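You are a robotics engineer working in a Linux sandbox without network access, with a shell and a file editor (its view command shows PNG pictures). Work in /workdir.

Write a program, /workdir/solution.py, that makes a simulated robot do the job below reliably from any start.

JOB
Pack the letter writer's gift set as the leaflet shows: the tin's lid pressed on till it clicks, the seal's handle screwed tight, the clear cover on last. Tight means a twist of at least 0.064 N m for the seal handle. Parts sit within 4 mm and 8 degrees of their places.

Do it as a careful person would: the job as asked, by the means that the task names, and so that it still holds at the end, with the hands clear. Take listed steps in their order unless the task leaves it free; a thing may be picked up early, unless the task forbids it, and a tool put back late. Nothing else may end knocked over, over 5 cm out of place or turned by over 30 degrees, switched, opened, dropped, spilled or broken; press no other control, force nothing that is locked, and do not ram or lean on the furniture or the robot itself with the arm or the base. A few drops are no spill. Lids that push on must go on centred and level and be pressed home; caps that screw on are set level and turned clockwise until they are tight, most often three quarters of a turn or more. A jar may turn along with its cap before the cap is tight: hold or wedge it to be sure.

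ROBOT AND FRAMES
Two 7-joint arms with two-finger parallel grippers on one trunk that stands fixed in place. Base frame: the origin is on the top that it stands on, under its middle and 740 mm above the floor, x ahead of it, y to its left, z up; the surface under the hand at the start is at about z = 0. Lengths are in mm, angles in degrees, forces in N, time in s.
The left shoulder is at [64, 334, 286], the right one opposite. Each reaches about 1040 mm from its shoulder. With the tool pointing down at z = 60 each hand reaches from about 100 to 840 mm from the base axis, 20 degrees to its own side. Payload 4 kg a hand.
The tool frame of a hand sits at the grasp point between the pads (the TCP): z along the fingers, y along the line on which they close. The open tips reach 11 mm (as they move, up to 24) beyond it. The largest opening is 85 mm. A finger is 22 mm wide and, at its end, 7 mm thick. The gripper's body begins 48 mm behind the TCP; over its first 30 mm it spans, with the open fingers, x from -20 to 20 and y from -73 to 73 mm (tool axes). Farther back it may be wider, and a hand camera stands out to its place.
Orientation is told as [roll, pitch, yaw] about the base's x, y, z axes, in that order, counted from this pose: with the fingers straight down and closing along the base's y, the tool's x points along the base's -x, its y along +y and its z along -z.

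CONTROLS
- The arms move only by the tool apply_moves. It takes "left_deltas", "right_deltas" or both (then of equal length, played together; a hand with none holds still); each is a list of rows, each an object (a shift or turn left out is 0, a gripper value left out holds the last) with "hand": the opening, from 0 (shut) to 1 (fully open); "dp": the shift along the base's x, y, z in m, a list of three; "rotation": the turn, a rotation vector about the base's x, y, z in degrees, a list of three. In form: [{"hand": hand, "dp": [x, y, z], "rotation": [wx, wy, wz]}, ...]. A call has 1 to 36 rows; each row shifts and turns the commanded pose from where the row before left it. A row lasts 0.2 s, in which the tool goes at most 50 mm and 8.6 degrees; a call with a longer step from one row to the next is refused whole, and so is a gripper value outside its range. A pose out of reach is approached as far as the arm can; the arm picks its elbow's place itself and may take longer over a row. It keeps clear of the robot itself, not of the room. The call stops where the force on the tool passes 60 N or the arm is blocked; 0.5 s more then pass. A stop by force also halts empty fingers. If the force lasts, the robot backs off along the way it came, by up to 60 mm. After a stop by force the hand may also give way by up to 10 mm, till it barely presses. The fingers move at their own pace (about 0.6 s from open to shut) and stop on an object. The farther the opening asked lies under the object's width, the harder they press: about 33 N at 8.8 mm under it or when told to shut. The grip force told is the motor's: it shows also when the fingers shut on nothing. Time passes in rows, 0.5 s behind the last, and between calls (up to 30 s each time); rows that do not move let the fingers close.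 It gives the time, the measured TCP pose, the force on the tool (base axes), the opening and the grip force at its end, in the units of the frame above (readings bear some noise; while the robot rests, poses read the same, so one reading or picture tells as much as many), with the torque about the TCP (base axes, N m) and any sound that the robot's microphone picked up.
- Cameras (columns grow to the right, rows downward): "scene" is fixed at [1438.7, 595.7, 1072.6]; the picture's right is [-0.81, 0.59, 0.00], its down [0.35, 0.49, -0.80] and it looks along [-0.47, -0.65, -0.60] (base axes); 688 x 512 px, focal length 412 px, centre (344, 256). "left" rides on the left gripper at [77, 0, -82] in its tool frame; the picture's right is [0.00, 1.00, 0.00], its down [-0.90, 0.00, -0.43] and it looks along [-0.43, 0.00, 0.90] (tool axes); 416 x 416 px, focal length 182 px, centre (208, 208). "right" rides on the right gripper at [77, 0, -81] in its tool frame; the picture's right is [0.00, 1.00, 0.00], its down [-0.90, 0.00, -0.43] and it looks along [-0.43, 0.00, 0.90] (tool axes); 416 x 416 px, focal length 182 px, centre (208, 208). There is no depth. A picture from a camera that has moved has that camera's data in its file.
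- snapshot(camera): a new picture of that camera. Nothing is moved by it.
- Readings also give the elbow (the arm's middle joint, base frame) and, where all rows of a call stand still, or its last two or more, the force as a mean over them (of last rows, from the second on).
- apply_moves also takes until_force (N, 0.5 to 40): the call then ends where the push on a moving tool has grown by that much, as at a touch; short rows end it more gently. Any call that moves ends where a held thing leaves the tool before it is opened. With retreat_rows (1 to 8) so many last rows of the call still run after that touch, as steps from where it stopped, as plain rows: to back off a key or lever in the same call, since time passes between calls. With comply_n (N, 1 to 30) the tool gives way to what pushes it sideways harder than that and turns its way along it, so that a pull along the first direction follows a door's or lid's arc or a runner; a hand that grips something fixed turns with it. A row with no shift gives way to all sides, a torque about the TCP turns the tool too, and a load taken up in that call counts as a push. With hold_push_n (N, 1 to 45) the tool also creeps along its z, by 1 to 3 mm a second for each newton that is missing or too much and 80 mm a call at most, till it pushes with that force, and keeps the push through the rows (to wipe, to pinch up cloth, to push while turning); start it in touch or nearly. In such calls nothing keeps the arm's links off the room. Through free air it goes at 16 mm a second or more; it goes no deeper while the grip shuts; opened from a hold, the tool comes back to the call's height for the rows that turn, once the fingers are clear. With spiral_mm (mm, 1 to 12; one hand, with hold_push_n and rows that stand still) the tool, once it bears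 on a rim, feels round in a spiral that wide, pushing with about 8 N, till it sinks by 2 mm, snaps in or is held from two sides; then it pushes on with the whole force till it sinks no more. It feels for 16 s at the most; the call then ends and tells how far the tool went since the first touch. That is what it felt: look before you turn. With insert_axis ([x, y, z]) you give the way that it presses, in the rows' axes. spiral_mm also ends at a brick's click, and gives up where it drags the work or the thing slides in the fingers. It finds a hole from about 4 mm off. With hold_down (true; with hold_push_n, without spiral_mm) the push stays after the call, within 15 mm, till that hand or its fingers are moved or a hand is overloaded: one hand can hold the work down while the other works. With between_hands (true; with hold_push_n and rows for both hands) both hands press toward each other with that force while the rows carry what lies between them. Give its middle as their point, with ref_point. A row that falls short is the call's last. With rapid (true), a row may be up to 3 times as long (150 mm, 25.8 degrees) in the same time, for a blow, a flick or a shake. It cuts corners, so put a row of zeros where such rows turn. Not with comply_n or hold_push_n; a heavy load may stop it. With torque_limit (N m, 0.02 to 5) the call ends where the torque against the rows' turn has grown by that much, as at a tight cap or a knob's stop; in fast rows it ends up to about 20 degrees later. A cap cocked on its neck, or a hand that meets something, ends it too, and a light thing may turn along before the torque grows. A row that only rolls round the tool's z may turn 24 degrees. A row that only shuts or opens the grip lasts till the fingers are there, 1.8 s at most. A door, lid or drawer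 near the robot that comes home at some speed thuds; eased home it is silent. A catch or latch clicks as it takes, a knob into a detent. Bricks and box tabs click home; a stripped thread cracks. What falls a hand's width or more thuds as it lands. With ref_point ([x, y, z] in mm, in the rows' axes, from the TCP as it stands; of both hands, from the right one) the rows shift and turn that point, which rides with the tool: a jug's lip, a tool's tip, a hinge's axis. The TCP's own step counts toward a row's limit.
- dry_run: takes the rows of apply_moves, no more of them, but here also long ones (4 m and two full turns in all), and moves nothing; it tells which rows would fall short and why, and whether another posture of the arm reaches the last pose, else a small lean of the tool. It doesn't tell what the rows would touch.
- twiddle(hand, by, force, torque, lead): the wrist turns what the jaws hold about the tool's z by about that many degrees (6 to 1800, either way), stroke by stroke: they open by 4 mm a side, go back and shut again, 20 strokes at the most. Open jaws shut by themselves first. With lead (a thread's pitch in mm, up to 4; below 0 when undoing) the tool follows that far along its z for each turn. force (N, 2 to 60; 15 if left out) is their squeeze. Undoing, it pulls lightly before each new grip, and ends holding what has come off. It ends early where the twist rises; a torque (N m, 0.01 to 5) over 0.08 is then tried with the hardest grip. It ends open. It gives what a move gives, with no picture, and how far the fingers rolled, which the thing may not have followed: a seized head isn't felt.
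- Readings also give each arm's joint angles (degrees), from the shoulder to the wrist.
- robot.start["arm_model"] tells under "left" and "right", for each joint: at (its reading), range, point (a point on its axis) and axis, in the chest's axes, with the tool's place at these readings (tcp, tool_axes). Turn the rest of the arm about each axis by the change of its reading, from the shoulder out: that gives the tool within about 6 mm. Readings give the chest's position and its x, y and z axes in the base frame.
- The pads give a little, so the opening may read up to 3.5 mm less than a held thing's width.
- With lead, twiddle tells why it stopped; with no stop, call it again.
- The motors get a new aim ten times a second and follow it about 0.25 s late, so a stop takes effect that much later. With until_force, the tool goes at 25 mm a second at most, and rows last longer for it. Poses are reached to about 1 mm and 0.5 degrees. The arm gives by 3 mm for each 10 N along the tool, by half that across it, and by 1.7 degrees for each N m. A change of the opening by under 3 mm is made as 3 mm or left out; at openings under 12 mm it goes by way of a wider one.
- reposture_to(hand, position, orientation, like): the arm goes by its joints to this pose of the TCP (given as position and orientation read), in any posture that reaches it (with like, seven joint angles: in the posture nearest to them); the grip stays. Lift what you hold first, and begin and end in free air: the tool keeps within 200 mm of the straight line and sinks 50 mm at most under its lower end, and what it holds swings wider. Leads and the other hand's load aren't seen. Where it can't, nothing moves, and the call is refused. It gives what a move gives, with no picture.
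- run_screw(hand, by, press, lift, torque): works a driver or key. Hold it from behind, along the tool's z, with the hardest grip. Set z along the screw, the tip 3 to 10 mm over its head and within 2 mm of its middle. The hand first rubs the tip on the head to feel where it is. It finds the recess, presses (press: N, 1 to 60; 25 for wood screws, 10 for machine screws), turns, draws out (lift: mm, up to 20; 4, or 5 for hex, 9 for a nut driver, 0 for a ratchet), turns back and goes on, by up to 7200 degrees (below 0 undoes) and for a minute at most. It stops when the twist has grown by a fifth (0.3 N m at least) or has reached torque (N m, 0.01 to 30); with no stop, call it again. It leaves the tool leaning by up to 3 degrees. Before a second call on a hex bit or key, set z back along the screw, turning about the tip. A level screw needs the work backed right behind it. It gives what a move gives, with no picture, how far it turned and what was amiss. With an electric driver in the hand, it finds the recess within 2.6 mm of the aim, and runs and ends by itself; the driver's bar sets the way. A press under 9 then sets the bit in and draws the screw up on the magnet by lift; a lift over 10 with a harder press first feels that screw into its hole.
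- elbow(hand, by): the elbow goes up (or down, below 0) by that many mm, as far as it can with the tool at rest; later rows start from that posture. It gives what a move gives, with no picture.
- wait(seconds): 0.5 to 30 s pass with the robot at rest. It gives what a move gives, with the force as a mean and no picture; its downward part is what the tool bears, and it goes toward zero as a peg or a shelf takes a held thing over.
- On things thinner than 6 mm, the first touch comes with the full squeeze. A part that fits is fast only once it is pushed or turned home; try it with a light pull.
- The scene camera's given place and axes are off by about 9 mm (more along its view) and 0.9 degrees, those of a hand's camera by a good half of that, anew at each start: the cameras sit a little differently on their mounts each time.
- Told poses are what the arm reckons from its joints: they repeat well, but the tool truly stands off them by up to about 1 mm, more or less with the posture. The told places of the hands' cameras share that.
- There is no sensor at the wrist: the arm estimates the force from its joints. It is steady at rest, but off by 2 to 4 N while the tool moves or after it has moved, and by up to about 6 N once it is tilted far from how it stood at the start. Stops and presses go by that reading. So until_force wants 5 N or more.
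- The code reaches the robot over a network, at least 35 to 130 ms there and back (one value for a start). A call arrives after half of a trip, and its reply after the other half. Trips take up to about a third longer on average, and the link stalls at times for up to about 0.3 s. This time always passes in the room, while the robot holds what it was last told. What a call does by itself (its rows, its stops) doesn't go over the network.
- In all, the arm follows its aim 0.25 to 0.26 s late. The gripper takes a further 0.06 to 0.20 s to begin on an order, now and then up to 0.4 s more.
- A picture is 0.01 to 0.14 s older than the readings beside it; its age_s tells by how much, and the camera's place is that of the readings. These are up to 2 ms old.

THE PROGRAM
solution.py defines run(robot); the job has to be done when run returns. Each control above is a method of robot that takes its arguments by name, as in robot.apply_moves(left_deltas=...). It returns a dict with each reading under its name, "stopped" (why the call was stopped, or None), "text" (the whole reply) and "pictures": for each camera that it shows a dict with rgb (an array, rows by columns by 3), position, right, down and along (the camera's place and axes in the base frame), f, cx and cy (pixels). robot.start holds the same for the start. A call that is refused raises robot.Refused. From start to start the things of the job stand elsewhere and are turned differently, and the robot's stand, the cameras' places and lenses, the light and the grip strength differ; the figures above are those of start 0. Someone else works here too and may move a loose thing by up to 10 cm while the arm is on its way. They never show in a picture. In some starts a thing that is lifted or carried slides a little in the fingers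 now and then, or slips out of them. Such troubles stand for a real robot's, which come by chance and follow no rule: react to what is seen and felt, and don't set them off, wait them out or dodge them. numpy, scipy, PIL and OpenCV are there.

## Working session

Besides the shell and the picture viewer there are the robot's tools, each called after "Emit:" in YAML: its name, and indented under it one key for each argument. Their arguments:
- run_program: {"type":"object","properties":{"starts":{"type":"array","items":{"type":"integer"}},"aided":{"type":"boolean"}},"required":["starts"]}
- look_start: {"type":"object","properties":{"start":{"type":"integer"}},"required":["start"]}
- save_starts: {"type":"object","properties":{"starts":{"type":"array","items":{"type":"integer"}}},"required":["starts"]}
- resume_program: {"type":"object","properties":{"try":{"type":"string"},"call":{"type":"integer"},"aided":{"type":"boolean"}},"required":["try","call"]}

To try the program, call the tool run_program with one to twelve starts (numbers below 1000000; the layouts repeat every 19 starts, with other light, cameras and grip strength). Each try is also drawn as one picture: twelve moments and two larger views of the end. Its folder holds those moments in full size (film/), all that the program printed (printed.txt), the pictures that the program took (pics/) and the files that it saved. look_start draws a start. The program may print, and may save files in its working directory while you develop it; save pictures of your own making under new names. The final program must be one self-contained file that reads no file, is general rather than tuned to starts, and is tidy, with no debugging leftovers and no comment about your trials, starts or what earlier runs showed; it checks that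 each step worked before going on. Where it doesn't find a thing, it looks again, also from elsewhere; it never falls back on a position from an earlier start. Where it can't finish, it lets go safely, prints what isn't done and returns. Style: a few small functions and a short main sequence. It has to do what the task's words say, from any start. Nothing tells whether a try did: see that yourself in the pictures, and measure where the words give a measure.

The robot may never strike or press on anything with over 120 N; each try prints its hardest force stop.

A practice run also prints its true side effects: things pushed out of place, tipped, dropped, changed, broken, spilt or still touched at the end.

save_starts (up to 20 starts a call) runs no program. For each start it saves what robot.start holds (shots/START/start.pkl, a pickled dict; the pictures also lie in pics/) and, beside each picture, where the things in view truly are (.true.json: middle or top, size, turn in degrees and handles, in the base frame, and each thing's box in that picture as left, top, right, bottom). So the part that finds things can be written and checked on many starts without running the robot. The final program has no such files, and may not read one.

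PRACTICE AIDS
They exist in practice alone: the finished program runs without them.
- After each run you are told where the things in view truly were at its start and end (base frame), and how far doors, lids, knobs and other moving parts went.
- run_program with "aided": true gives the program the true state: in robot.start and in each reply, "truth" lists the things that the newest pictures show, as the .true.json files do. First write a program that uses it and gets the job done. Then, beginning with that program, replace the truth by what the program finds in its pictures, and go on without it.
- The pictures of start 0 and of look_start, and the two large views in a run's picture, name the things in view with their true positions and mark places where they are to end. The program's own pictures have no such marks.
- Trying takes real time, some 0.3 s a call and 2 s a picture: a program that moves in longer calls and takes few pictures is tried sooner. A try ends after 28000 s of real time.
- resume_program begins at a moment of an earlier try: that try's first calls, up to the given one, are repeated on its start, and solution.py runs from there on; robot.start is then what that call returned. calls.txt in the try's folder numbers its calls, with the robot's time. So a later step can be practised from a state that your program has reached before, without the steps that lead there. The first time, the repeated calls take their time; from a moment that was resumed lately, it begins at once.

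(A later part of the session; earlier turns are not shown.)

```bash
cd /workdir/runs; cat > /workdir/dev/brief.sh <<'E'
grep -v -E '^(#|   dry)' $1/log.txt | cut -c1-200 | awk '/^PLAN/{printf "\n%s",$0;next} /^(PRINT|CAL|SEARCH|Trace)/{printf "\n%s",$0;next} {sub(/^ +/,""); printf " ; %s",$0}' | sed 's/np.float64//g; s/  */ /g; s/\[ /[/g; s/, /,/g'
E
sh /workdir/dev/brief.sh 010_start0
```

```text
 ; tray [423. 4.3] -0.17 share 0.89 ; tray [422.9 5.8] 0.02 share 0.33 ; tray [420.9 0.8] 0.05 share 0.99
CAL left [-1.25 1.9 -6.8 0.38 0.05 -0.13] [420.89 0.85] 0.05 0 ; tray [416. -1.6] -0.23 share 0.68 ; tray [4.209e+02 -3.000e-01] -0.07 share 0.99
CAL right [-2.33 -5.48 0.79 -0.39 -0.23 -0.25] [4.2089e+02 -2.9000e-01] -0.07 0
SEARCH ; red wax stick ([0.2,0.3,-0.5,0.5],0) ; gold wax stick ([-0.1,0.4,-0.5,0.5],0) ; purple wax stick ([0.6,0.3,-0.5,-0.1],0) ; white wax stick ([0.1,0.1,-0.5,0.2],0) ; blue ink bottle ([0.9,1.0,0.0,1.9],0) ; green ink bottle ([0.1,0.7,0.0,0.5],0) ; black ink bottle ([0.4,0.7,0.0,-0.7],0) ; orange ink bottle ([0.7,0.1,-0.0,0.5],0) ; seal die ([0.1,0.6,0.0,2.5],0) ; nib tin ([0.6,0.5,-0.0,0.0],0) ; seal handle ([0.9,-0.4,-0.4,0.0],84) ; tin lid ([-0.2,1.0,-0.0,0.0],0) ; teal tape roll ([0.7,-0.5,-0.5,0.0],0) ; pink tape roll ([1.2,-0.2,-0.5,0.0],0) ; yellow tape roll ([0.6,-0.4,-0.5,0.0],0) ; clear cover ([0.8,-0.6,-0.5,-0.5],0)
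PLAN red wax stick left w 15 direct True [-144. -0. 0.] [332.2 170.3 31.1] ; close red wax stick ([0.2,0.1,-0.5,0.5],0)
PLAN red wax stick left w 15 direct True [-144. -0. 0.] [332.2 170.1 31.1] ; like 0.98 shown 1.0 ; sighted ([0.5,0.8,-0.5,0.4],0) ; felt [0.4 -0.4 -0.3] ; like 0.99 shown 0.75 ; sighted ([1.0,1.4,-0.5,-1.3],0) ; hold [0. -0. 30.8] pictured [0.8 -0.4 30.8] ; tray [421.2 0.9] 0.05 share 1.0 ; slide 0.3 ([0.6,1.1,0.6,0.1],0) ; felt [0.6 0. -0.1] ; felt [-0.3 0. 0.1] ; tray [421.2 0.8] 0.04 share 0.99 ; like 0.99 shown 1.0 ; SITS red wax stick True ([0.3,-0.1,-0.5,0.0],0)
PLAN gold wax stick left w 15 direct True [-125. -0. 0.] [301.9 320.4 31.1] ; close gold wax stick ([-0.3,0.7,-0.5,0.5],0)
PLAN gold wax stick left w 15 direct True [-124. -0. 0.] [301.7 320.7 31.1] ; like 0.84 shown 1.0 ; sighted ([0.5,0.8,-0.5,-0.4],0) ; felt [0.1 -0. 0.2] ; like 0.79 shown 0.77 ; sighted ([-0.0,0.8,-0.5,-0.4],0) ; hold [-0.1 0. 31.4] pictured [0.1 -0. 31.4] ; tray [421.2 1. ] 0.1 share 1.0 ; slide 0.2 ([0.5,0.8,-0.4,-0.1],1) ; felt [0.2 0.3 -0. ] ; felt [-0.3 -0.1 0.4] ; tray [421.1 1. ] 0.09 share 0.98 ; like 0.99 shown 1.0 ; SITS gold wax stick True ([1.2,1.1,-0.5,0.1],0)
PLAN purple wax stick left w 15 direct True [166. -0. 0.] [621.6 262.3 31.1] ; close purple wax stick ([0.7,-0.0,-0.5,-0.5],0)
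PLAN purple wax stick left w 15 direct True [166. -0. 0.] [621.7 262. 31.1] ; like 0.99 shown 1.0 ; sighted ([1.1,0.4,-0.5,-0.6],0) ; felt [0.8 0. 0. ] ; like 0.99 shown 0.75 ; sighted ([1.2,1.2,-0.5,-0.4],0) ; hold [-0.6 -0. 30.8] pictured [-0.1 -0.1 30.8] ; tray [420.8 0.9] 0.07 share 0.99 ; slide 0.0 ([0.5,1.5,-0.2,-0.3],0) ; felt [-0.4 -0.5 -0.3] ; felt [-0.3 0.5 -0.2] ; tray [421. 1.1] 0.14 share 0.98 ; like 1.0 shown 1.0 ; SITS purple wax stick True ([1.1,0.2,-0.5,0.1],0)
PLAN white wax stick left w 15 direct True [89. -0. 0.] [410.6 315.4 31.1] ; close white wax stick ([0.2,0.2,-0.5,0.0],0)
PLAN white wax stick left w 15 direct True [89. -0. 0.] [411.2 315.2 31.1] ; like 1.0 shown 1.0 ; sighted ([0.1,0.3,-0.5,0.1],0) ; felt [-0.4 -0.3 -0.5] ; like 0.95 shown 0.75 ; sighted ([0.3,0.1,-0.5,-0.4],0) ; hold [-0.3 0. 30.6] pictured [-0.2 -0.5 30.6] ; tray [421. 0.9] 0.09 share 1.0 ; slide 1.0 ([-0.0,0.7,-1.5,0.2],0) ; felt [0.7 0.5 -0.4] ; felt [-0.9 0.3 0. ] ; tray [421.1 1.1] 0.16 share 0.99 ; like 0.98 shown 1.0 ; SITS white wax stick True ([0.2,1.2,-0.5,0.2],0)
PLAN blue ink bottle left w 30 direct True [167. -0. 0.] [633.9 69. 38.8] ; close blue ink bottle ([1.4,1.7,-0.0,0.2],0)
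PLAN blue ink bottle left w 30 direct True [165. -0. 0.] [634.4 69.7 38.8] ; like 0.96 shown 1.0 ; sighted ([1.0,1.4,-0.0,0.1],0) ; felt [0. -0.4 0.3] ; like 0.97 shown 0.82 ; sighted ([1.4,1.5,-0.0,1.2],0) ; hold [-0.1 0. 39.5] pictured [-0. -0.3 39.5] ; tray [421. 0.8] 0.1 share 1.0 ; slide 0.0 ([0.2,1.0,10.0,-0.2],1) ; felt [0.2 -0.3 0.8] ; felt [0.6 -0.1 13.5] ; tray [421.4 0.8] 0.13 share 0.99 ; slide 0.0 ([0.4,0.3,9.9,0.3],1) ; felt [-0.6 -0.5 0.1] ; felt [0. 0.1 13.6] ; tray [422. 1.1] 0.32 share 0.99 ; slide 0.0 ([0.1,-0.0,10.6,0.3],1) ; felt [0.3 0.1 -0.2] ; felt [0.3 0. 13.5] ; tray [421.7 1.3] 0.27 share 0.99 ; slide 0.0 ([1.0,0.7,10.0,-0.3],1) ; felt [-0. -0.6 -0.3] ; felt [0.1 -0.7 13.4] ; tray [421.8 1.1] 0.26 share 0.98 ; slide 0.0 ([0.5,0.2,10.3,0.2],1) ; felt [0.4 -0. 0.5] ; felt [0.1 -0.3 13.4] ; tray [422. 1.6] 0.23 share 1.0 ; slide 0.0 ([0.8,1.0,10.5,0.2],1) ; felt [-0.3 0.5 -0.8] ; felt [0.2 0.4 13.2] ; tray [423.4 1.6] 0.61 share 0.96 ; slide 0.0 ([0.3,0.8,10.2,0.5],0) ; felt [0.2 0.1 -0.1] ; felt [0.2 -0.5 13.1] ; tray [423. 1.5] 0.59 share 0.99 ; slide 0.0 ([0.7,0.7,9.9,0.5],1) ; felt [0. 1. -0.] ; felt [-0.4 0.2 13.1] ; tray [423.2 1.2] 0.61 share 0.99 ; slide 0.0 ([0.5,0.5,9.7,-0.5],0) ; felt [0.2 -0.8 0.2] ; felt [-0. 0.3 12.8] ; felt [0.2 0.3 13. ] ; tray [423. 2.5] 0.39 share 1.0
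PRINT blue ink bottle: it does not go in
PLAN blue ink bottle left w 30 direct True [165. -0. 0.] [634. 69.4 38.8] ; close blue ink bottle ([0.9,1.0,-0.0,-0.1],0)
PLAN blue ink bottle left w 30 direct True [165. -0. 0.] [634.9 70. 38.8] ; like 0.97 shown 1.0 ; sighted ([1.1,1.2,-0.0,0.4],0) ; felt [-0.1 0.4 0.3] ; like 0.96 shown 0.83 ; sighted ([1.6,0.6,-0.0,1.1],0) ; hold [0.1 -0. 39.4] pictured [0.6 -0.4 39.4] ; tray [423.2 2.8] 0.39 share 0.99 ; slide 0.0 ([0.9,0.5,-0.2,0.4],0) ; felt [-0.3 -0. 0.3] ; felt [0.2 -0.1 2.9] ; tray [423.4 2.5] 0.4 share 1.0 ; like 0.95 shown 1.0 ; SITS blue ink bottle True ([1.0,0.2,-0.0,0.4],0)
PLAN green ink bottle left w 30 direct True [-172. -0. 0.] [354.1 390.7 38.8] ; close green ink bottle ([0.2,0.2,0.0,0.3],0)
PLAN green ink bottle left w 30 direct True [-172. -0. 0.] [354.2 390.2 38.8] ; like 0.93 shown 1.0 ; sighted ([0.2,0.3,0.0,-0.2],0) ; felt [0.4 -0.2 0.2] ; like 0.91 shown 0.82 ; sighted ([0.2,0.1,0.0,0.2],0) ; hold [-0.4 0. 38.9] pictured [-0.5 -0.2 38.9] ; tray [423.1 2. ] 0.38 share 0.99 ; slide 0.0 ([0.5,-0.1,-0.2,-0.4],0) ; felt [0.1 0.3 0.3] ; felt [0. 0.1 3.1] ; tray [423.2 2.4] 0.38 share 0.99 ; like 0.97 shown 1.0 ; SITS green ink bottle True ([0.5,0.1,-0.0,0.4],0)
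PLAN black ink bottle left w 30 direct True [141. -0. 0.] [422.4 408.7 38.8] ; close black ink bottle ([0.4,0.5,0.0,0.2],0)
PLAN black ink bottle left w 30 direct True [140. -0. 0.] [422.4 408.5 38.8] ; like 0.84 shown 1.0 ; sighted ([0.3,0.7,-0.0,-0.4],0) ; felt [0.3 -0.1 0.2] ; like 0.84 shown 0.84 ; sighted ([0.0,0.2,0.0,1.0],0) ; hold [-0. 0. 39.] pictured [0. -0.6 39. ] ; tray [422.7 2.3] 0.35 share 0.99 ; slide 2.8 ([0.9,1.2,0.5,0.4],0) ; felt [-0.4 -0.1 0.1] ; felt [-0.1 0. 3.8] ; tray [423. 2.3] 0.42 share 1.0 ; like 0.84 shown 1.0 ; SITS black ink bottle True ([1.1,0.0,-0.0,0.4],0)
PLAN orange ink bottle left w 30 direct True [131. -0. 0.] [554.5 182.3 38.8] ; close orange ink bottle ([0.8,0.5,0.0,-0.6],0)
PLAN orange ink bottle left w 30 direct True [130. -0. 0.] [554.8 182.5 38.8] ; like 0.93 shown 1.0 ; sighted ([0.6,0.7,0.0,0.7],0) ; felt [-0.4 -0.1 -0.8] ; like 0.96 shown 0.8 ; sighted ([0.3,0.6,0.0,1.1],0) ; hold [0.2 -0. 38.2] pictured [0.4 -0.6 38.2] ; tray [423.2 3. ] 0.45 share 0.98 ; slide 0.0 ([0.0,-0.1,0.7,0.3],0) ; felt [0.3 0.9 -1. ] ; felt [0.1 -0.3 3.2] ; tray [423. 3.1] 0.39 share 1.0 ; like 0.91 shown 1.0 ; SITS orange ink bottle True ([-0.3,0.8,-0.0,0.4],0)
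PLAN seal die left w 24 direct True [149. -0. 0.] [552.4 237.4 30.7] ; close seal die ([0.2,0.9,-0.0,1.2],0)
PLAN seal die left w 24 direct True [149. -0. 0.] [552.2 236.9 30.7] ; like 0.99 shown 1.0 ; sighted ([-0.4,1.0,0.0,1.1],0) ; felt [-0.6 -0.5 -0.3] ; like 0.99 shown 0.69 ; sighted ([-0.3,1.3,0.0,-0.2],0) ; hold [0.2 -0. 30.6] pictured [-0.4 -0.9 30.6] ; tray [422.7 2.6] 0.44 share 0.8 ; slide 0.0 ([0.2,0.9,0.2,0.0],0) ; felt [-0.4 0.1 -0.1] ; felt [0.5 0.3 -0.1] ; tray [423.4 2.4] 0.37 share 0.98 ; like 0.97 shown 1.0 ; SITS seal die True ([0.2,0.6,-0.0,0.4],0)
PLAN nib tin left w 38 direct True [111. -0. 0.] [408.6 197.5 33. ] ; close nib tin ([0.1,0.4,-0.0,0.0],0)
PLAN nib tin left w 38 direct True [121. -0. 0.] [408.1 197.4 33. ] ; like 0.72 shown 1.0 ; sighted ([0.5,0.2,-0.0,0.0],0) ; felt [0.6 0. -0.3] ; like 0.71 shown 0.77 ; sighted ([1.3,0.4,-0.0,0.0],0) ; hold [-0.1 -0. 32.5] pictured [0.4 -0.7 32.5] ; tray [422.8 2.4] 0.35 share 1.0 ; slide 0.0 ([0.7,0.7,-0.3,0.0],0) ; felt [-0.3 0.1 -0.8] ; felt [0.1 -0.4 0.3] ; tray [423. 2.4] 0.38 share 0.99 ; like 0.79 shown 1.0 ; SITS nib tin True ([0.4,1.1,-0.0,0.0],0)
PLAN seal handle left w 24 direct False [166. 40. -0.] [528.9 -7.5 27.5] ; close seal handle ([1.1,0.4,-0.4,0.0],84)
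PLAN seal handle left w 24 direct False [166. 40. 0.] [529.1 -6.5 27.5] ; like 0.96 shown 1.0 ; sighted ([0.5,0.8,-0.4,0.0],84) ; felt [0. 0.5 0.2] ; like 0.94 shown 0.9 ; sighted ([1.0,1.1,-0.4,0.0],84) ; hold [19.8 0. 40.5] pictured [19.6 0.2 40.3] ; felt [-0.1 -0.3 2.7]
PLAN seal handle left w 24 direct True [150. -0. 0.] [481.8 182.7 44.2] ; close seal handle ([0.8,1.2,-0.5,0.0],0)
PLAN seal handle left w 24 direct True [148. -0. 0.] [482.8 183.2 44.2] ; like 0.89 shown 1.0 ; sighted ([0.8,0.9,-0.5,0.0],0) ; felt [-0.5 0.7 -0.4] ; like 0.9 shown 0.9 ; sighted ([0.4,0.7,-0.5,0.0],2) ; hold [-0.4 0. 44.4] pictured [-0.9 -0.3 44.4] ; tray [423.5 2.5] 0.34 share 1.0 ; slide 0.3 ([1.1,0.6,-0.1,0.0],2) ; felt [-0. -0.4 0.1] ; felt [0.7 -0.7 2.5] ; tray [423. 4.1] 0.18 share 0.19 ; like 0.87 shown 1.0 ; SITS seal handle True ([0.3,-0.3,-0.5,0.0],0)
PLAN tin lid left w 40 direct True [137. -0. 0.] [532.8 376. 24.7] ; close tin lid ([-0.1,1.0,-0.0,0.0],0)
PLAN tin lid left w 40 direct True [150. -0. 0.] [532.9 376. 24.7] ; like 0.97 shown 1.0 ; sighted ([-0.4,1.0,-0.0,0.0],0) ; felt [-0.1 0.4 0.7] ; like 0.97 shown 0.69 ; sighted ([0.4,0.9,-0.0,0.0],0) ; hold [0.2 -0. 25.4] pictured [0.2 -0.7 25.4] ; tray [423.6 4.3] 0.14 share 0.25 ; felt [0.3 -0.4 2.8] ; tray [421.8 5. ] -3.18 share 0.95
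PRINT tin lid: the tray is not where it was
PLAN tin lid left w 40 direct True [151. -0. 0.] [532.6 376. 24.7] ; close tin lid ([0.5,0.9,-0.0,0.0],0)
PLAN tin lid left w 40 direct True [148. -0. 0.] [533.5 375.9 24.7] ; like 0.97 shown 1.0 ; sighted ([0.4,0.7,-0.0,0.0],0) ; felt [-0.4 0.3 -0.8] ; like 0.98 shown 0.69 ; sighted ([-0.1,0.3,-0.0,0.0],0) ; hold [0.4 0. 25.1] pictured [0.5 -0.4 25.1] ; tray [421.7 4.6] -3.04 share 0.99 ; slide 0.0 ([-0.1,0.3,-0.0,0.0],0) ; felt [0.3 0.2 -0.1] ; felt [-0.4 0.5 3.3] ; felt [0.3 -0.6 5.8] ; tray [422.1 4.8] -3.04 share 0.98 ; like 0.94 shown 0.75 ; SITS tin lid True ([-0.3,1.1,1.0,0.0],0)
PLAN teal tape roll right w 42 direct True [-150. -0. 0.] [637.7 -156.5 25.4] ; close teal tape roll ([0.8,-0.6,-0.5,0.0],0)
PLAN teal tape roll right w 42 direct True [-148. -0. 0.] [637.8 -156.6 25.4] ; like 0.96 shown 1.0 ; sighted ([0.8,-0.6,-0.5,0.0],0) ; felt [0.4 0.5 -0.2] ; like 0.95 shown 0.75 ; sighted ([0.8,-1.0,-0.5,0.0],0) ; hold [-0.3 -0. 25.6] pictured [-0.5 0.3 25.6] ; tray [422.5 4.5] -3.15 share 1.0 ; slide 0.0 ([0.9,0.2,-0.3,0.0],0) ; felt [-0.5 0.3 -1.4] ; felt [0.3 -0. 1.9] ; tray [422.8 4.4] -3.15 share 1.0 ; like 0.91 shown 0.56 ; SITS teal tape roll True ([1.4,-0.6,-0.5,0.0],0)
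PLAN pink tape roll right w 42 direct True [-151. -0. 0.] [649.1 -17.2 25.4] ; close pink tape roll ([1.5,-0.3,-0.5,0.0],0)
PLAN pink tape roll right w 42 direct True [-149. -0. 0.] [649.5 -18.3 25.4] ; like 0.99 shown 1.0 ; sighted ([1.4,-0.5,-0.5,0.0],0) ; felt [-0.1 0.4 0.2] ; like 0.99 shown 0.71 ; sighted ([1.7,-0.8,-0.5,0.0],0) ; hold [-0.2 -0. 25.6] pictured [-0.3 0.6 25.6] ; tray [422.5 4.4] -3.15 share 0.99 ; slide 0.0 ([1.8,-0.3,0.1,0.0],0) ; felt [-0.2 0.4 -0.4] ; felt [0.3 -0.4 2.7] ; tray [422.7 4.6] -3.15 share 0.99 ; like 0.99 shown 0.48 ; SITS pink tape roll True ([1.2,0.6,-0.5,0.0],0)
PLAN yellow tape roll right w 42 direct True [-156. -0. 0.] [640.6 -367.4 25.4] ; close yellow tape roll ([0.3,-0.8,-0.5,0.0],0)
PLAN yellow tape roll right w 42 direct True [-157. -0. 0.] [640.3 -367.8 25.4] ; like 0.99 shown 1.0 ; sighted ([0.7,-0.7,-0.5,0.0],0) ; felt [-0. -0.4 -0.4] ; like 0.97 shown 0.73 ; sighted ([0.6,-0.7,-0.5,0.0],0) ; hold [0.8 -0. 25.2] pictured [0.2 -0.1 25.2] ; tray [422.7 4.5] -3.15 share 0.96 ; slide 0.5 ([1.2,0.6,-0.2,0.0],0) ; felt [-0.6 0.1 -0.3] ; felt [0.4 -0. 2.4] ; tray [422.8 4.5] -3.14 share 0.98 ; like 0.96 shown 0.62 ; SITS yellow tape roll True ([1.3,0.4,-0.5,0.0],0)
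PLAN clear cover right w 26 direct True [-164. -0. 0.] [485.8 -276.6 96.1] ; close clear cover ([0.5,-0.4,-0.5,-0.6],0)
PLAN clear cover right w 26 direct True [-164. -0. 0.] [485.5 -276.4 96.1] ; like 0.94 shown 0.96 ; sighted ([0.8,-0.5,-0.5,-0.6],0) ; felt [-0.2 0.3 -0.1] ; like 0.93 shown 0.69 ; sighted ([0.5,0.1,-0.5,-0.5],0) ; hold [0.7 -0.1 96.1] pictured [0.7 -0.1 96.1] ; tray [422.3 4.1] -3.13 share 1.0 ; slide 0.0 ([1.1,-0.7,-0.3,-0.0],0) ; felt [-0.5 -0.2 0.3] ; felt [0.8 0.3 3.3] ; tray [422.3 3.8] -3.14 share 0.87 ; like 0.95 shown 0.96 ; SITS clear cover True ([0.3,-1.2,-0.5,-0.1],0)
PRINT The gift set is packed.
```

View /workdir/runs/010_start0/film.png

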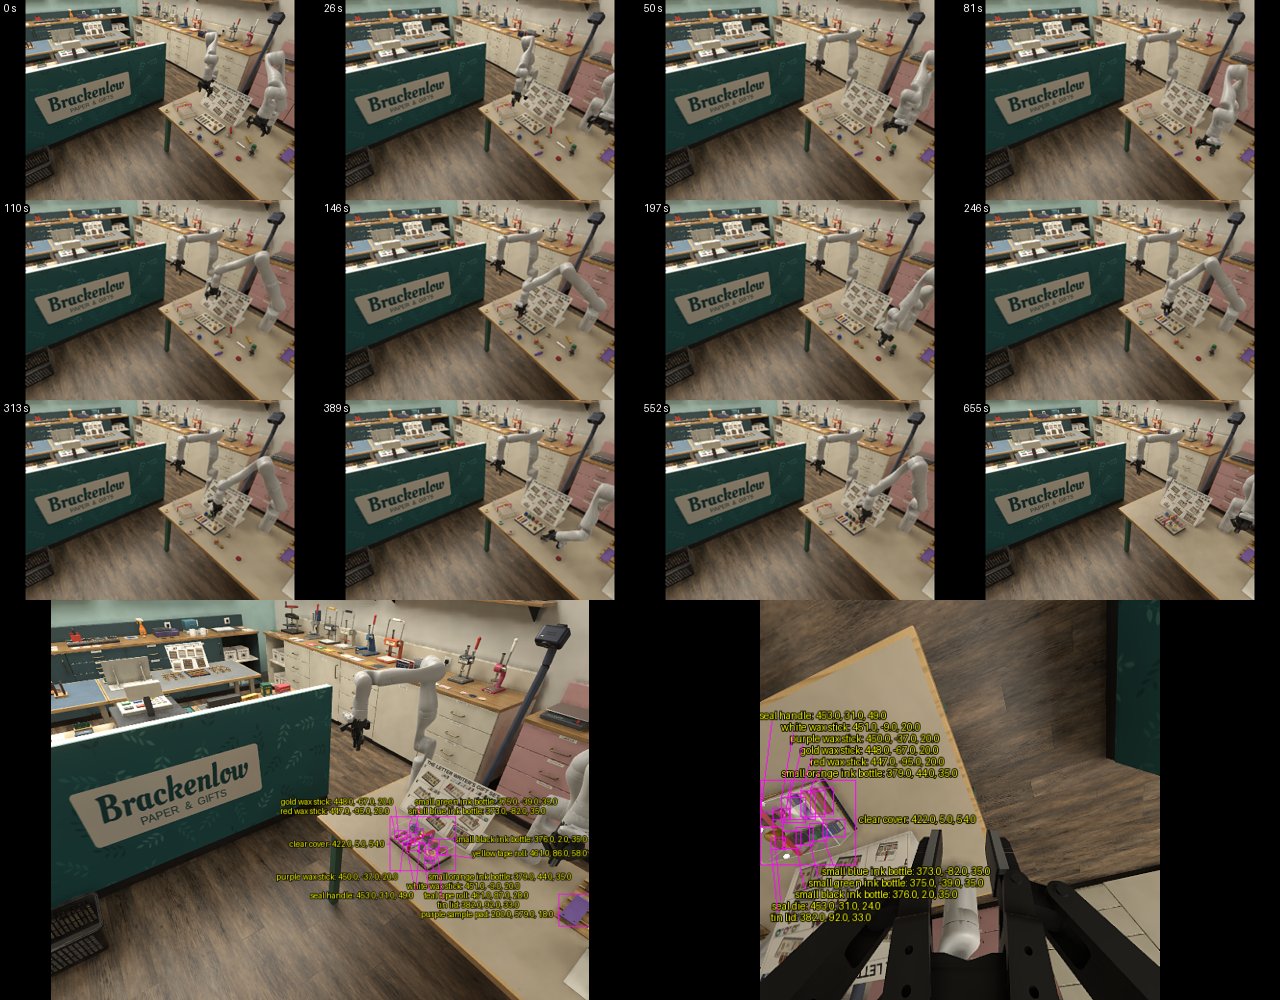

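```bash
cd /workdir/runs; sh /workdir/dev/brief.sh 010_start7 | sed 's/ ; like [0-9.]* shown [0-9.]*//g' | uniq | grep -v "no hand can" | tail -n +3 | cut -c1-700; echo; grep -h twidd 010*/log.txt | cut -c1-600
```

```text
CAL right [1.43 3.09 -7.52 -0.22 0.53 0.33] [438.06 -127.52] 45.06 0
SEARCH ; red wax stick ([-0.7,-0.3,-0.5,-0.3],0) ; gold wax stick ([-0.3,-0.1,-0.5,-0.1],0) ; purple wax stick ([-0.4,0.2,-0.5,0.0],0) ; white wax stick ([-1.5,-0.5,-0.5,0.2],0) ; blue ink bottle ([-0.7,0.1,-0.0,-0.7],0) ; green ink bottle ([-1.0,-0.1,0.0,-1.1],0) ; black ink bottle ([0.2,0.2,-0.0,1.2],0) ; orange ink bottle ([-1.1,-0.2,-0.0,-0.3],0) ; seal die ([-0.2,0.2,0.0,-0.5],0) ; nib tin ([-65.3,-280.6,7.7,0.0],0) ; seal handle ([-1.1,0.2,-0.4,0.0],84) ; tin lid ([-0.6,0.2,-0.0,0.0],0) ; teal tape roll ([-0.1,-0.2,-0.5,0.0],0) ; pink tape roll ([-1.3,0.7,-0.5,0.0],0) ; yellow tape roll ([-0.6,0.1,-0.5,0.0],0) ; clear cover ([-0.3,-0.2,-0.5,0.7],0)
PLAN red wax stick right w 70 direct True [171. -0. 0.] [131.3 -0.3 22.8] ; close red wax stick ([-1.0,-0.7,-0.5,0.3],0)
PLAN red wax stick right w 70 direct True [171. -0. 0.] [131. -0.7 22.8] ; sighted ([-1.1,-0.5,-0.5,0.1],0) ; felt [-0.1 0.1 0.2] ; sighted ([-0.4,0.1,-0.5,-0.1],0) ; hold [-0.5 -0. 23.3] pictured [-0.9 0. 23.3] ; tray [438.4 -127.5] 44.87 share 0.89 ; slide 1.1 ([-0.7,0.3,-1.4,0.3],0) ; felt [0.5 -0.3 0.1] ; felt [-0.2 0.2 -0.2] ; tray [438. -127.7] 44.98 share 0.98 ; SITS red wax stick True ([-0.5,0.2,-0.5,-0.0],0)
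PLAN gold wax stick right w 15 direct True [-160. -0. 0.] [242.7 135.9 31.1] ; close gold wax stick ([-1.1,-0.5,-0.5,-0.2],0)
PLAN gold wax stick right w 15 direct True [-160. -0. 0.] [241.9 135.5 31.1] ; sighted ([-0.4,-0.8,-0.5,-0.3],0) ; felt [0.2 -0.2 -0.1] ; sighted ([-0.0,-0.8,-0.5,0.4],0) ; hold [-0.1 -0. 30.9] pictured [0.8 0.5 30.9] ; tray [437.8 -127.9] 44.98 share 0.85 ; slide 0.0 ([-1.5,-0.1,-0.3,0.5],0) ; felt [0.2 -0.4 0. ] ; felt [-0.5 0.5 -0.6] ; tray [437.9 -127.7] 45.05 share 0.93 ; SITS gold wax stick True ([-1.1,-0.2,-0.5,0.1],0)
PLAN purple wax stick right w 15 direct True [-164. -0. 0.] [312.6 271.2 31.1] ; close purple wax stick ([-0.4,-0.6,-0.5,0.4],0)
PLAN purple wax stick right w 15 direct True [-164. -0. 0.] [312.6 270.4 31.1] ; sighted ([-0.2,-0.3,-0.5,0.1],0) ; felt [0.3 0.3 -0.2] ; sighted ([0.1,-0.3,-0.5,-0.1],0) ; hold [-0.5 0. 30.9] pictured [0.1 0.2 30.9] ; tray [437.9 -128.2] 45.1 share 0.98 ; slide 0.0 ([-1.1,0.2,0.0,0.1],0) ; felt [0.1 0.4 0.6] ; felt [-0.7 -0.5 -0.2] ; tray [437.9 -127.7] 45.08 share 0.97 ; SITS purple wax stick True ([-0.6,0.3,-0.5,0.1],0)
PLAN white wax stick right w 15 direct True [-21. 15. 0.] [115.9 212.5 33.1] ; close white wax stick ([-0.6,-1.2,-0.5,0.4],0)
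PLAN white wax stick right w 15 direct True [-21. 15. 0.] [116.8 211.7 33.1] ; sighted ([-0.2,-1.2,-0.5,0.2],0) ; felt [-0.1 -0.3 -0.9] ; sighted ([-0.5,-1.0,-0.5,-0.6],1) ; hold [-3.1 0. 33.8] pictured [-2.5 -0.9 33.9] ; tray [437.9 -127.8] 45.05 share 0.94 ; slide 0.0 ([-0.7,-0.3,-0.1,0.3],0) ; felt [0.1 0.1 0. ] ; felt [-0.1 -0.1 -0.7] ; tray [437.6 -127.2] 45.06 share 0.87 ; SITS white wax stick True ([-0.4,0.2,-0.5,0.1],0)
PLAN blue ink bottle right w 30 direct True [-137. -0. 0.] [273. 85.9 38.8] ; close blue ink bottle ([-0.9,-0.5,-0.0,-0.3],0)
PLAN blue ink bottle right w 30 direct True [-137. -0. 0.] [272.1 86.5 38.8] ; sighted ([-0.3,0.3,-0.0,0.0],0) ; felt [-0.1 0.1 0. ] ; sighted ([-0.6,0.3,-0.0,1.3],0) ; hold [0.1 -0. 38.6] pictured [0.9 -0.2 38.6] ; tray [438. -128.1] 44.98 share 0.95 ; slide 0.1 ([-0.7,-0.0,-0.4,0.7],0) ; felt [0.4 -0.6 0.1] ; felt [-0.5 0.2 3.1] ; tray [437.8 -128. ] 45.01 share 0.98 ; SITS blue ink bottle True ([-0.8,-1.0,-0.0,1.0],0)
PLAN green ink bottle right w 30 direct True [-164. -0. 0.] [340.6 70.1 38.8] ; close green ink bottle ([-1.9,-0.5,-0.0,0.1],0)
PLAN green ink bottle right w 30 direct True [-162. -0. 0.] [340.1 70.5 38.8] ; sighted ([-1.2,-0.2,-0.0,0.0],0) ; felt [0.3 -0.4 -0.5] ; sighted ([-1.0,0.1,-0.0,0.9],0) ; hold [-0.2 -0. 38.5] pictured [0.5 0.2 38.5] ; tray [437.8 -128. ] 45.08 share 0.98 ; slide 0.8 ([-0.7,1.6,-0.5,-0.2],1) ; felt [-0.1 0.1 -0.5] ; felt [-0.4 0.3 2.3] ; tray [437.9 -128.1] 45.11 share 0.99 ; SITS green ink bottle True ([-0.2,0.6,-0.0,0.1],0)
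PLAN black ink bottle left w 30 direct True [134. -0. 0.] [278.2 -58.8 38.8] ; close black ink bottle ([1.1,-1.7,-0.0,-0.3],0)
PLAN black ink bottle left w 30 direct True [133. -0. 0.] [279.1 -60.7 38.8] ; sighted ([0.4,-1.1,-0.0,-0.1],0) ; felt [-0.1 0.2 0.4] ; sighted ([0.4,-0.9,-0.0,-0.4],0) ; hold [0.3 -0. 39.3] pictured [-1.5 0.6 39.3] ; tray [439.4 -128.6] 45.11 share 0.83 ; slide 0.0 ([1.6,-1.5,-0.7,0.2],0) ; felt [0.5 0.2 0.6] ; felt [0.1 -0.4 2.9] ; tray [439.2 -129. ] 45.1 share 0.92 ; SITS black ink bottle True ([1.3,-1.7,-0.0,0.1],0)
PLAN orange ink bottle left w 30 direct True [162. -0. 0.] [301.3 16.2 38.8] ; close orange ink bottle ([0.2,-1.2,-0.0,0.5],0)
PLAN orange ink bottle left w 30 direct True [162. -0. 0.] [301.2 16.8 38.8] ; sighted ([0.0,-1.3,-0.0,0.6],0) ; felt [0.1 -0.4 -0.1] ; sighted ([0.5,-1.0,-0.0,-0.3],0) ; hold [-0. 0. 39.1] pictured [-0.7 0.8 39.1] ; tray [439.2 -128.5] 45.06 share 1.0 ; slide 0.8 ([0.8,-0.1,-0.9,-0.2],1) ; felt [-0. 1. 0.1] ; felt [0.2 -0.3 2.2] ; tray [439.3 -128.4] 45.04 share 0.99 ; SITS orange ink bottle True ([0.6,0.6,-0.0,0.0],0)
PLAN seal die left w 24 direct True [135. -0. 0.] [469.8 18.2 30.7] ; close seal die ([1.0,-0.7,0.0,0.1],0)
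PLAN seal die left w 24 direct True [135. -0. 0.] [471. 17.3 30.7] ; sighted ([0.7,-0.0,0.0,-1.0],0) ; felt [-0.5 0.6 -0.8] ; sighted ([-0.1,-0.6,0.0,0.5],0) ; hold [0.9 -0. 30.8] pictured [0.1 0.7 30.8] ; tray [439. -129.] 45.1 share 0.71 ; slide 0.0 ([0.5,-0.6,-0.1,0.2],0) ; felt [0.2 -0.6 0.2] ; felt [0.3 0. -0.4] ; tray [439.1 -128.9] 45.22 share 0.78 ; SITS seal die True ([0.3,0.1,-0.0,0.2],0)
PLAN seal handle right w 24 direct False [121. -0. 0.] [679.9 -88.6 26.1] ; close seal handle ([-1.1,0.1,-0.4,0.0],84)
PLAN seal handle right w 24 direct False [121. -0. 0.] [679.9 -88.7 26.1] ; sighted ([-0.5,-0.1,-0.4,0.0],84) ; felt [0.1 0. -0.3] ; sighted ([0.2,0.4,-0.4,0.0],84) ; hold [-28.5 0. 16.5] pictured [-27.7 0.4 16.5] ; felt [-0. -0.3 2.9]
PLAN seal handle left w 24 direct False [-104. -42. 0.] [613.9 -65.2 27.3] ; close seal handle ([0.8,-0.1,0.6,0.0],84)
PLAN seal handle left w 24 direct False [-104. -42. -0.] [611.9 -65.4 27.3] ; sighted ([1.0,3.0,0.6,0.0],84) ; felt [0.1 -0.1 0.2] ; sighted ([3.5,2.1,0.6,0.0],84) ; hold [-18.8 0. 41.4] pictured [-16.4 5.6 39.3] ; felt [1. 0.1 3.3]
PLAN seal handle right w 24 direct True [-150. -0. 0.] [608.5 -43.4 44.2] ; close seal handle ([-1.4,0.2,-0.5,0.0],0)
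PLAN seal handle right w 24 direct True [-149. -0. 0.] [607.6 -42.8 44.2] ; sighted ([-0.8,0.4,-0.5,0.0],0) ; felt [-0.5 0.8 -0.2] ; sighted ([-0.6,-0.1,-0.5,0.0],1) ; hold [0.1 -0. 44.1] pictured [0.2 0.3 44.1] ; tray [437.9 -127.5] 45.07 share 0.85 ; slide 0.7 ([-0.8,-0.2,-0.5,0.0],1) ; felt [0.2 -0.1 0.1] ; felt [1. 0.3 6.6] ; tray [437.6 -127.5] 45.04 share 0.93 ; slide 0.0 ([-0.3,-0.5,-0.7,0.0],2) ; felt [-0.7 -0.2 0.5] ; felt [0.8 -0.1 2.8] ; tray [438.1 -126.9] 44.53 share 0.13 ; SITS seal handle True ([-1.0,0.5,-0.5,0.0],0)
PLAN teal tape roll right w 42 direct True [-149. 15. 0.] [762.4 -219.9 27.5] ; close teal tape roll ([0.2,-0.4,-0.5,0.0],0)
PLAN teal tape roll right w 42 direct True [-150. 15. 0.] [762.7 -220. 27.5] ; sighted ([-0.2,-0.3,-0.5,0.0],0) ; felt [-0.4 0.4 -0.7] ; sighted ([-0.9,-0.6,-0.5,0.0],0) ; hold [-1.8 -0. 27.6] pictured [-2. 0.5 27.5] ; tray [436.9 -126.8] 44.94 share 0.1 ; felt [0.9 0.2 3.1] ; tray [436. -127.6] 41.53 share 0.88
PRINT teal tape roll: the tray is not where it was
PLAN teal tape roll right w 42 direct True [-153. 15. 0.] [762.2 -219.6 27.5] ; close teal tape roll ([-0.5,-0.3,-0.5,0.0],0)
PLAN teal tape roll right w 42 direct True [-153. 15. -0.] [762.8 -219.6 27.5]
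PRINT teal tape roll: the right hand did not get there (it fell short)
PLAN teal tape roll right w 42 direct True [-153. 15. -0.] [762.8 -219.6 27.5] ; close teal tape roll ([-0.8,0.1,-0.5,0.0],0)
PLAN teal tape roll right w 42 direct True [-153. 15. 0.] [762.6 -219.3 27.5]
PRINT teal tape roll: the right hand did not get there (it fell short)
PLAN teal tape roll right w 42 direct True [-153. 15. 0.] [762.6 -219.3 27.5] ; close teal tape roll ([-0.9,0.3,-0.5,0.0],0)
PLAN teal tape roll right w 42 direct True [-153. 15. 0.] [762.4 -219.1 27.5] ; sighted ([-0.6,-0.1,-0.5,0.0],0) ; felt [-0.3 -0.3 -0.3] ; sighted ([-0.7,0.2,-0.5,0.0],0) ; hold [-1.7 -0. 27.9] pictured [-1.2 0.3 28. ] ; tray [436.1 -127.4] 41.68 share 0.99 ; slide 0.2 ([-1.6,-0.4,-0.7,0.0],1) ; felt [0.6 0.4 0. ] ; felt [-0.7 -0.3 1.5] ; tray [436.2 -127.4] 41.63 share 0.98 ; SITS teal tape roll True ([-0.4,0.7,-0.5,0.0],0)
PLAN pink tape roll right w 42 direct True [-118. -0. 0.] [542.2 53.7 25.4] ; close pink tape roll ([-1.5,0.2,-0.5,0.0],0)
PLAN pink tape roll right w 42 direct True [-117. -0. 0.] [540.5 54.2 25.4] ; sighted ([-1.0,0.3,-0.5,0.0],0) ; felt [-0.1 0.1 -0. ] ; sighted ([-0.7,-0.4,-0.5,0.0],0) ; hold [0. 0. 25.3] pictured [0.3 -0.1 25.3] ; tray [435.8 -127.1] 41.69 share 0.94 ; slide 0.1 ([-0.3,-0.9,0.1,0.0],0) ; felt [-0.1 -0.3 -0.2] ; felt [-0.1 -0.1 2.8] ; tray [435.9 -126.9] 41.71 share 0.98 ; SITS pink tape roll True ([0.2,-0.9,-0.5,0.0],0)
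PLAN yellow tape roll right w 42 direct True [-153. -0. 0.] [515.4 -26.1 25.4] ; close yellow tape roll ([-0.5,-0.4,-0.5,0.0],0)
PLAN yellow tape roll right w 42 direct True [-151. -0. 0.] [515.5 -26.4 25.4] ; sighted ([-0.3,-0.4,-0.5,0.0],0) ; felt [-0.6 -0.8 -0.7] ; sighted ([-1.4,-0.1,-1.5,0.0],0) ; hold [0.4 -0. 25.5] pictured [-0.2 -0.1 25.5] ; tray [435.9 -127.2] 41.77 share 0.85 ; slide 0.2 ([-0.9,-0.2,-0.4,0.0],0) ; felt [0.4 1.1 0.4] ; felt [0.3 -0.1 1.7] ; tray [436.1 -126.9] 41.62 share 1.0 ; SITS yellow tape roll True ([-0.6,0.2,-0.5,0.0],0)
PRINT Not packed: nib tin,tin lid,clear cover

#278 [471|705] twidd left n=0 {'by': 1440, 'force': 20, 'torque': 0.1, 'lead': 1.0} p=[452.3, 31.8, 72.9] o=[0.3, -0.1, -60.0] F=[-1.4, -0.2, 0.2] op=35.3 g=0.1 q=[6, 54, -56, 94, 51, 60, 162] fingers rolled: 930.0 | strokes: 6
#279 [496|759] twidd left n=0 {'by': 1440, 'force': 20, 'torque': 0.1, 'lead': 1.0} p=[452.2, 31.5, 71.8] o=[0.2, -0.6, 20.4] F=[-0.5, 0.8, 0.2] op=36.0 g=0.2 q=[15, 47, -37, 94, 35, 51, 93] fingers rolled: 150.0 | strokes: 3 | stopped: the twist at the wrist rose to the torque asked for
#280 [507|781] twidd left n=0 {'by': 1440, 'force': 20, 'torque': 0.1, 'lead': 1.0} p=[452.7, 31.6, 71.6] o=[0.1, -0.7, 10.0] F=[-0.2, -0.1, 0.4] op=34.7 g=0.1 q=[14, 48, -40, 94, 38, 52, 102] fingers rolled: 2.0 | strokes: 2 | stopped: the twist at the wrist rose to the torque asked for
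#181 [382|638] twidd left n=0 {'by': 1440, 'force': 20, 'torque': 0.1, 'lead': 1.0} p=[450.3, 29.4, 72.5] o=[-0.2, -0.5, -60.4] F=[0.6, -0.1, 3.1] op=35.2 g=0.1 q=[5, 55, -58, 94, 52, 61, 161] fingers rolled: 930.0 | strokes: 6
#182 [408|690] twidd left n=0 {'by': 1440, 'force': 20, 'torque': 0.1, 'lead': 1.0} p=[451.1, 29.5, 72.1] o=[-0.4, 0.3, 24.5] F=[0.2, -0.6, 2.7] op=35.2 g=0.0 q=[14, 47, -38, 94, 35, 51, 89] fingers rolled: 150.0 | strokes: 3 | stopped: the twist at the wrist rose to the torque asked for
#183 [419|711] twidd left n=0 {'by': 1440, 'force': 20, 'torque': 0.1, 'lead': 1.0} p=[451.2, 29.1, 71.7] o=[-0.4, 0.2, 15.7] F=[-1.6, 0.3, 1.9] op=35.2 g=0.1 q=[13, 48, -40, 94, 37, 52, 97] fingers rolled: 3.0 | strokes: 2 | stopped: the twist at the wrist rose to the torque asked for
#198 [376|561] twidd right n=0 {'by': 1440, 'force': 20, 'torque': 0.1, 'lead': 1.0} p=[440.1, -86.9, 72.7] o=[-0.2, -0.1, 4.5] F=[-0.8, -0.7, 1.6] op=35.3 g=0.0 q=[63, 44, 48, 105, -41, 50, -171] fingers rolled: 940.0 | strokes: 6
#199 [402|618] twidd right n=0 {'by': 1440, 'force': 20, 'torque': 0.1, 'lead': 1.0} p=[439.9, -87.0, 72.5] o=[0.0, -0.1, 97.6] F=[-0.7, 1.0, 1.2] op=35.3 g=0.0 q=[48, 38, 23, 104, -21, 42, -95] fingers rolled: 120.0 | strokes: 3 | stopped: the twist at the wrist rose to the torque asked for
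#200 [413|642] twidd right n=0 {'by': 1440, 'force': 20, 'torque': 0.1, 'lead': 1.0} p=[440.2, -87.6, 71.7] o=[-0.1, -0.1, 86.9] F=[-1.2, -0.1, 1.3] op=35.5 g=0.0 q=[50, 38, 26, 105, -24, 42, -104] fingers rolled: 3.0 | strokes: 2 | stopped: the twist at the wrist rose to the torque asked for
```

```bash
cd /workdir/runs; sh /workdir/dev/brief.sh 010_start15 | grep -v "no hand can" | grep -E -A1 "SEARCH|tin|yellow|handle" | cut -c1-800; for s in 0 7 15; do grep -o "share [0-9.]*" 010_start$s/log.txt | cut -c7- | sort -n | head -12 | tr '\n' ' '; echo; done; grep -h "dry" 010*/log.txt | grep -v "every row" | cut -c1-300
```

```text
SEARCH ; red wax stick ([0.6,0.8,-0.5,-0.1],0) ; gold wax stick ([-0.2,0.8,-0.5,0.3],0) ; purple wax stick ([-0.8,0.5,-0.5,-0.1],0) ; white wax stick ([0.1,1.1,-0.5,0.4],0) ; blue ink bottle ([-0.2,1.1,0.0,0.4],0) ; green ink bottle ([0.4,0.8,0.0,-0.3],0) ; black ink bottle ([0.5,0.9,0.0,-8.2],0) ; orange ink bottle ([-2.8,0.4,-0.0,7.0],0) ; seal die ([-1.1,1.0,0.0,0.4],0) ; nib tin ([-488.1,169.0,0.0,0.0],0) ; seal handle ([-0.2,1.0,-0.4,0.0],84) ; tin lid ([-1.4,0.6,0.0,0.0],0) ; teal tape roll ([-0.9,0.8,-0.5,0.0],0) ; pink tape roll ([-0.7,0.5,-0.5,0.0],0) ; yellow tape roll ([-1.3,1.0,-0.5,0.0],0) ; clear cover ([-1.1,0.7,-0.5,0.3],0)
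PLAN red wax stick left w 15 direct True [-96. -0. 0.] [473.6 296.8 31.1] ; close red wax stick ([1.4,1.0,-0.5,-0.4],0)
--
PLAN seal handle left w 24 direct False [-175. 40. 0.] [560.6 138. 27.5] ; close seal handle ([0.4,0.4,-0.4,0.0],84)
PLAN seal handle left w 24 direct False [-175. 40. 0.] [560.8 136.6 27.5] ; like 0.93 shown 1.0 ; sighted ([0.4,0.4,-0.4,0.0],84) ; felt [0.2 0.2 -0. ] ; like 0.94 shown 0.9 ; sighted ([0.4,0.9,-0.4,0.0],84) ; hold [19.7 -0. 40.2] pictured [19.7 -0.2 40.2] ; felt [0.1 0.2 2.5]
PLAN seal handle left w 24 direct True [150. -0. 0.] [540. 210.1 44.2] ; close seal handle ([0.5,0.5,-0.5,0.0],0)
PLAN seal handle left w 24 direct True [156. -0. 0.] [540.5 210.5 44.2] ; like 0.85 shown 1.0 ; sighted ([0.6,0.7,-0.5,0.0],0) ; felt [0. -0.1 -0.1] ; like 0.87 shown 0.9 ; sighted ([0.5,0.8,-0.5,0.0],0) ; hold [-0.2 -0. 43.9] pictured [-0.3 -0.3 43.9] ; tray [421.2 1.4] -0.04 share 0.76 ; slide 0.3 ([0.9,-0.6,0.5,0.0],1) ; felt [-0. -0.5 -0.2] ; felt [-0.1 -0.3 2.6] ; tray [419.9 3. ] -1.71 share 0.82 ; like 0.82 shown 1.0 ; SITS seal handle True ([-0.3,1.1,-0.5,0.0],0)
PLAN teal tape roll right w 42 direct True [-148. -0. 0.] [551.1 -352.2 25.4] ; close teal tape roll ([-0.5,1.2,-0.5,0.0],0)
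--
PLAN yellow tape roll right w 42 direct True [-147. -0. 0.] [593.7 -270. 25.4] ; close yellow tape roll ([-1.0,1.1,-0.5,0.0],0)
PLAN yellow tape roll right w 42 direct True [-147. -0. 0.] [594. -269.9 25.4] ; like 0.99 shown 1.0 ; sighted ([-1.1,0.9,-0.5,0.0],0) ; felt [0.1 0.7 -0.1] ; like 0.97 shown 0.71 ; sighted ([-0.5,0.4,-0.5,0.0],0) ; hold [-0.5 0. 25.3] pictured [-0.8 0.1 25.3]
PRINT yellow tape roll: it slipped out of the fingers
SEARCH ; yellow tape roll ([-1.3,0.2,-0.5,0.0],0)
PLAN yellow tape roll right w 42 direct True [-149. -0. 0.] [568.7 -119.8 25.4] ; close yellow tape roll ([-1.1,0.3,-0.5,0.0],0)
PLAN yellow tape roll right w 42 direct True [-149. -0. 0.] [568.9 -119.7 25.4] ; like 0.98 shown 1.0 ; sighted ([-1.2,0.2,-0.5,0.0],0) ; felt [0.1 0.1 -0. ] ; like 0.97 shown 0.69 ; sighted ([-1.3,0.5,-0.5,0.0],0) ; hold [-0.2 0. 26.2] pictured [-0.3 -0.4 26.2] ; tray [419.4 2.7] -1.87 share 0.98 ; slide 0.1 ([-0.1,0.0,0.1,0.0],0) ; felt [-0.1 -0.4 0.1] ; felt [0.3 0.4 3.1] ; tray [419.8 3.1] -1.85 share 0.83 ; like 0.97 shown 0.65 ; SITS yellow tape roll True ([-0.5,-0.1,-0.5,0.0],0)
PRINT Not packed: nib tin,tin lid,clear cover
0.19 0.25 0.33 0.68 0.8 0.87 0.89 0.95 0.96 0.96 0.98 0.98 
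0.1 0.13 0.26 0.29 0.46 0.54 0.71 0.73 0.78 0.83 0.85 0.85 
0.36 0.68 0.75 0.76 0.82 0.83 0.86 0.87 0.88 0.88 0.89 0.89 
```

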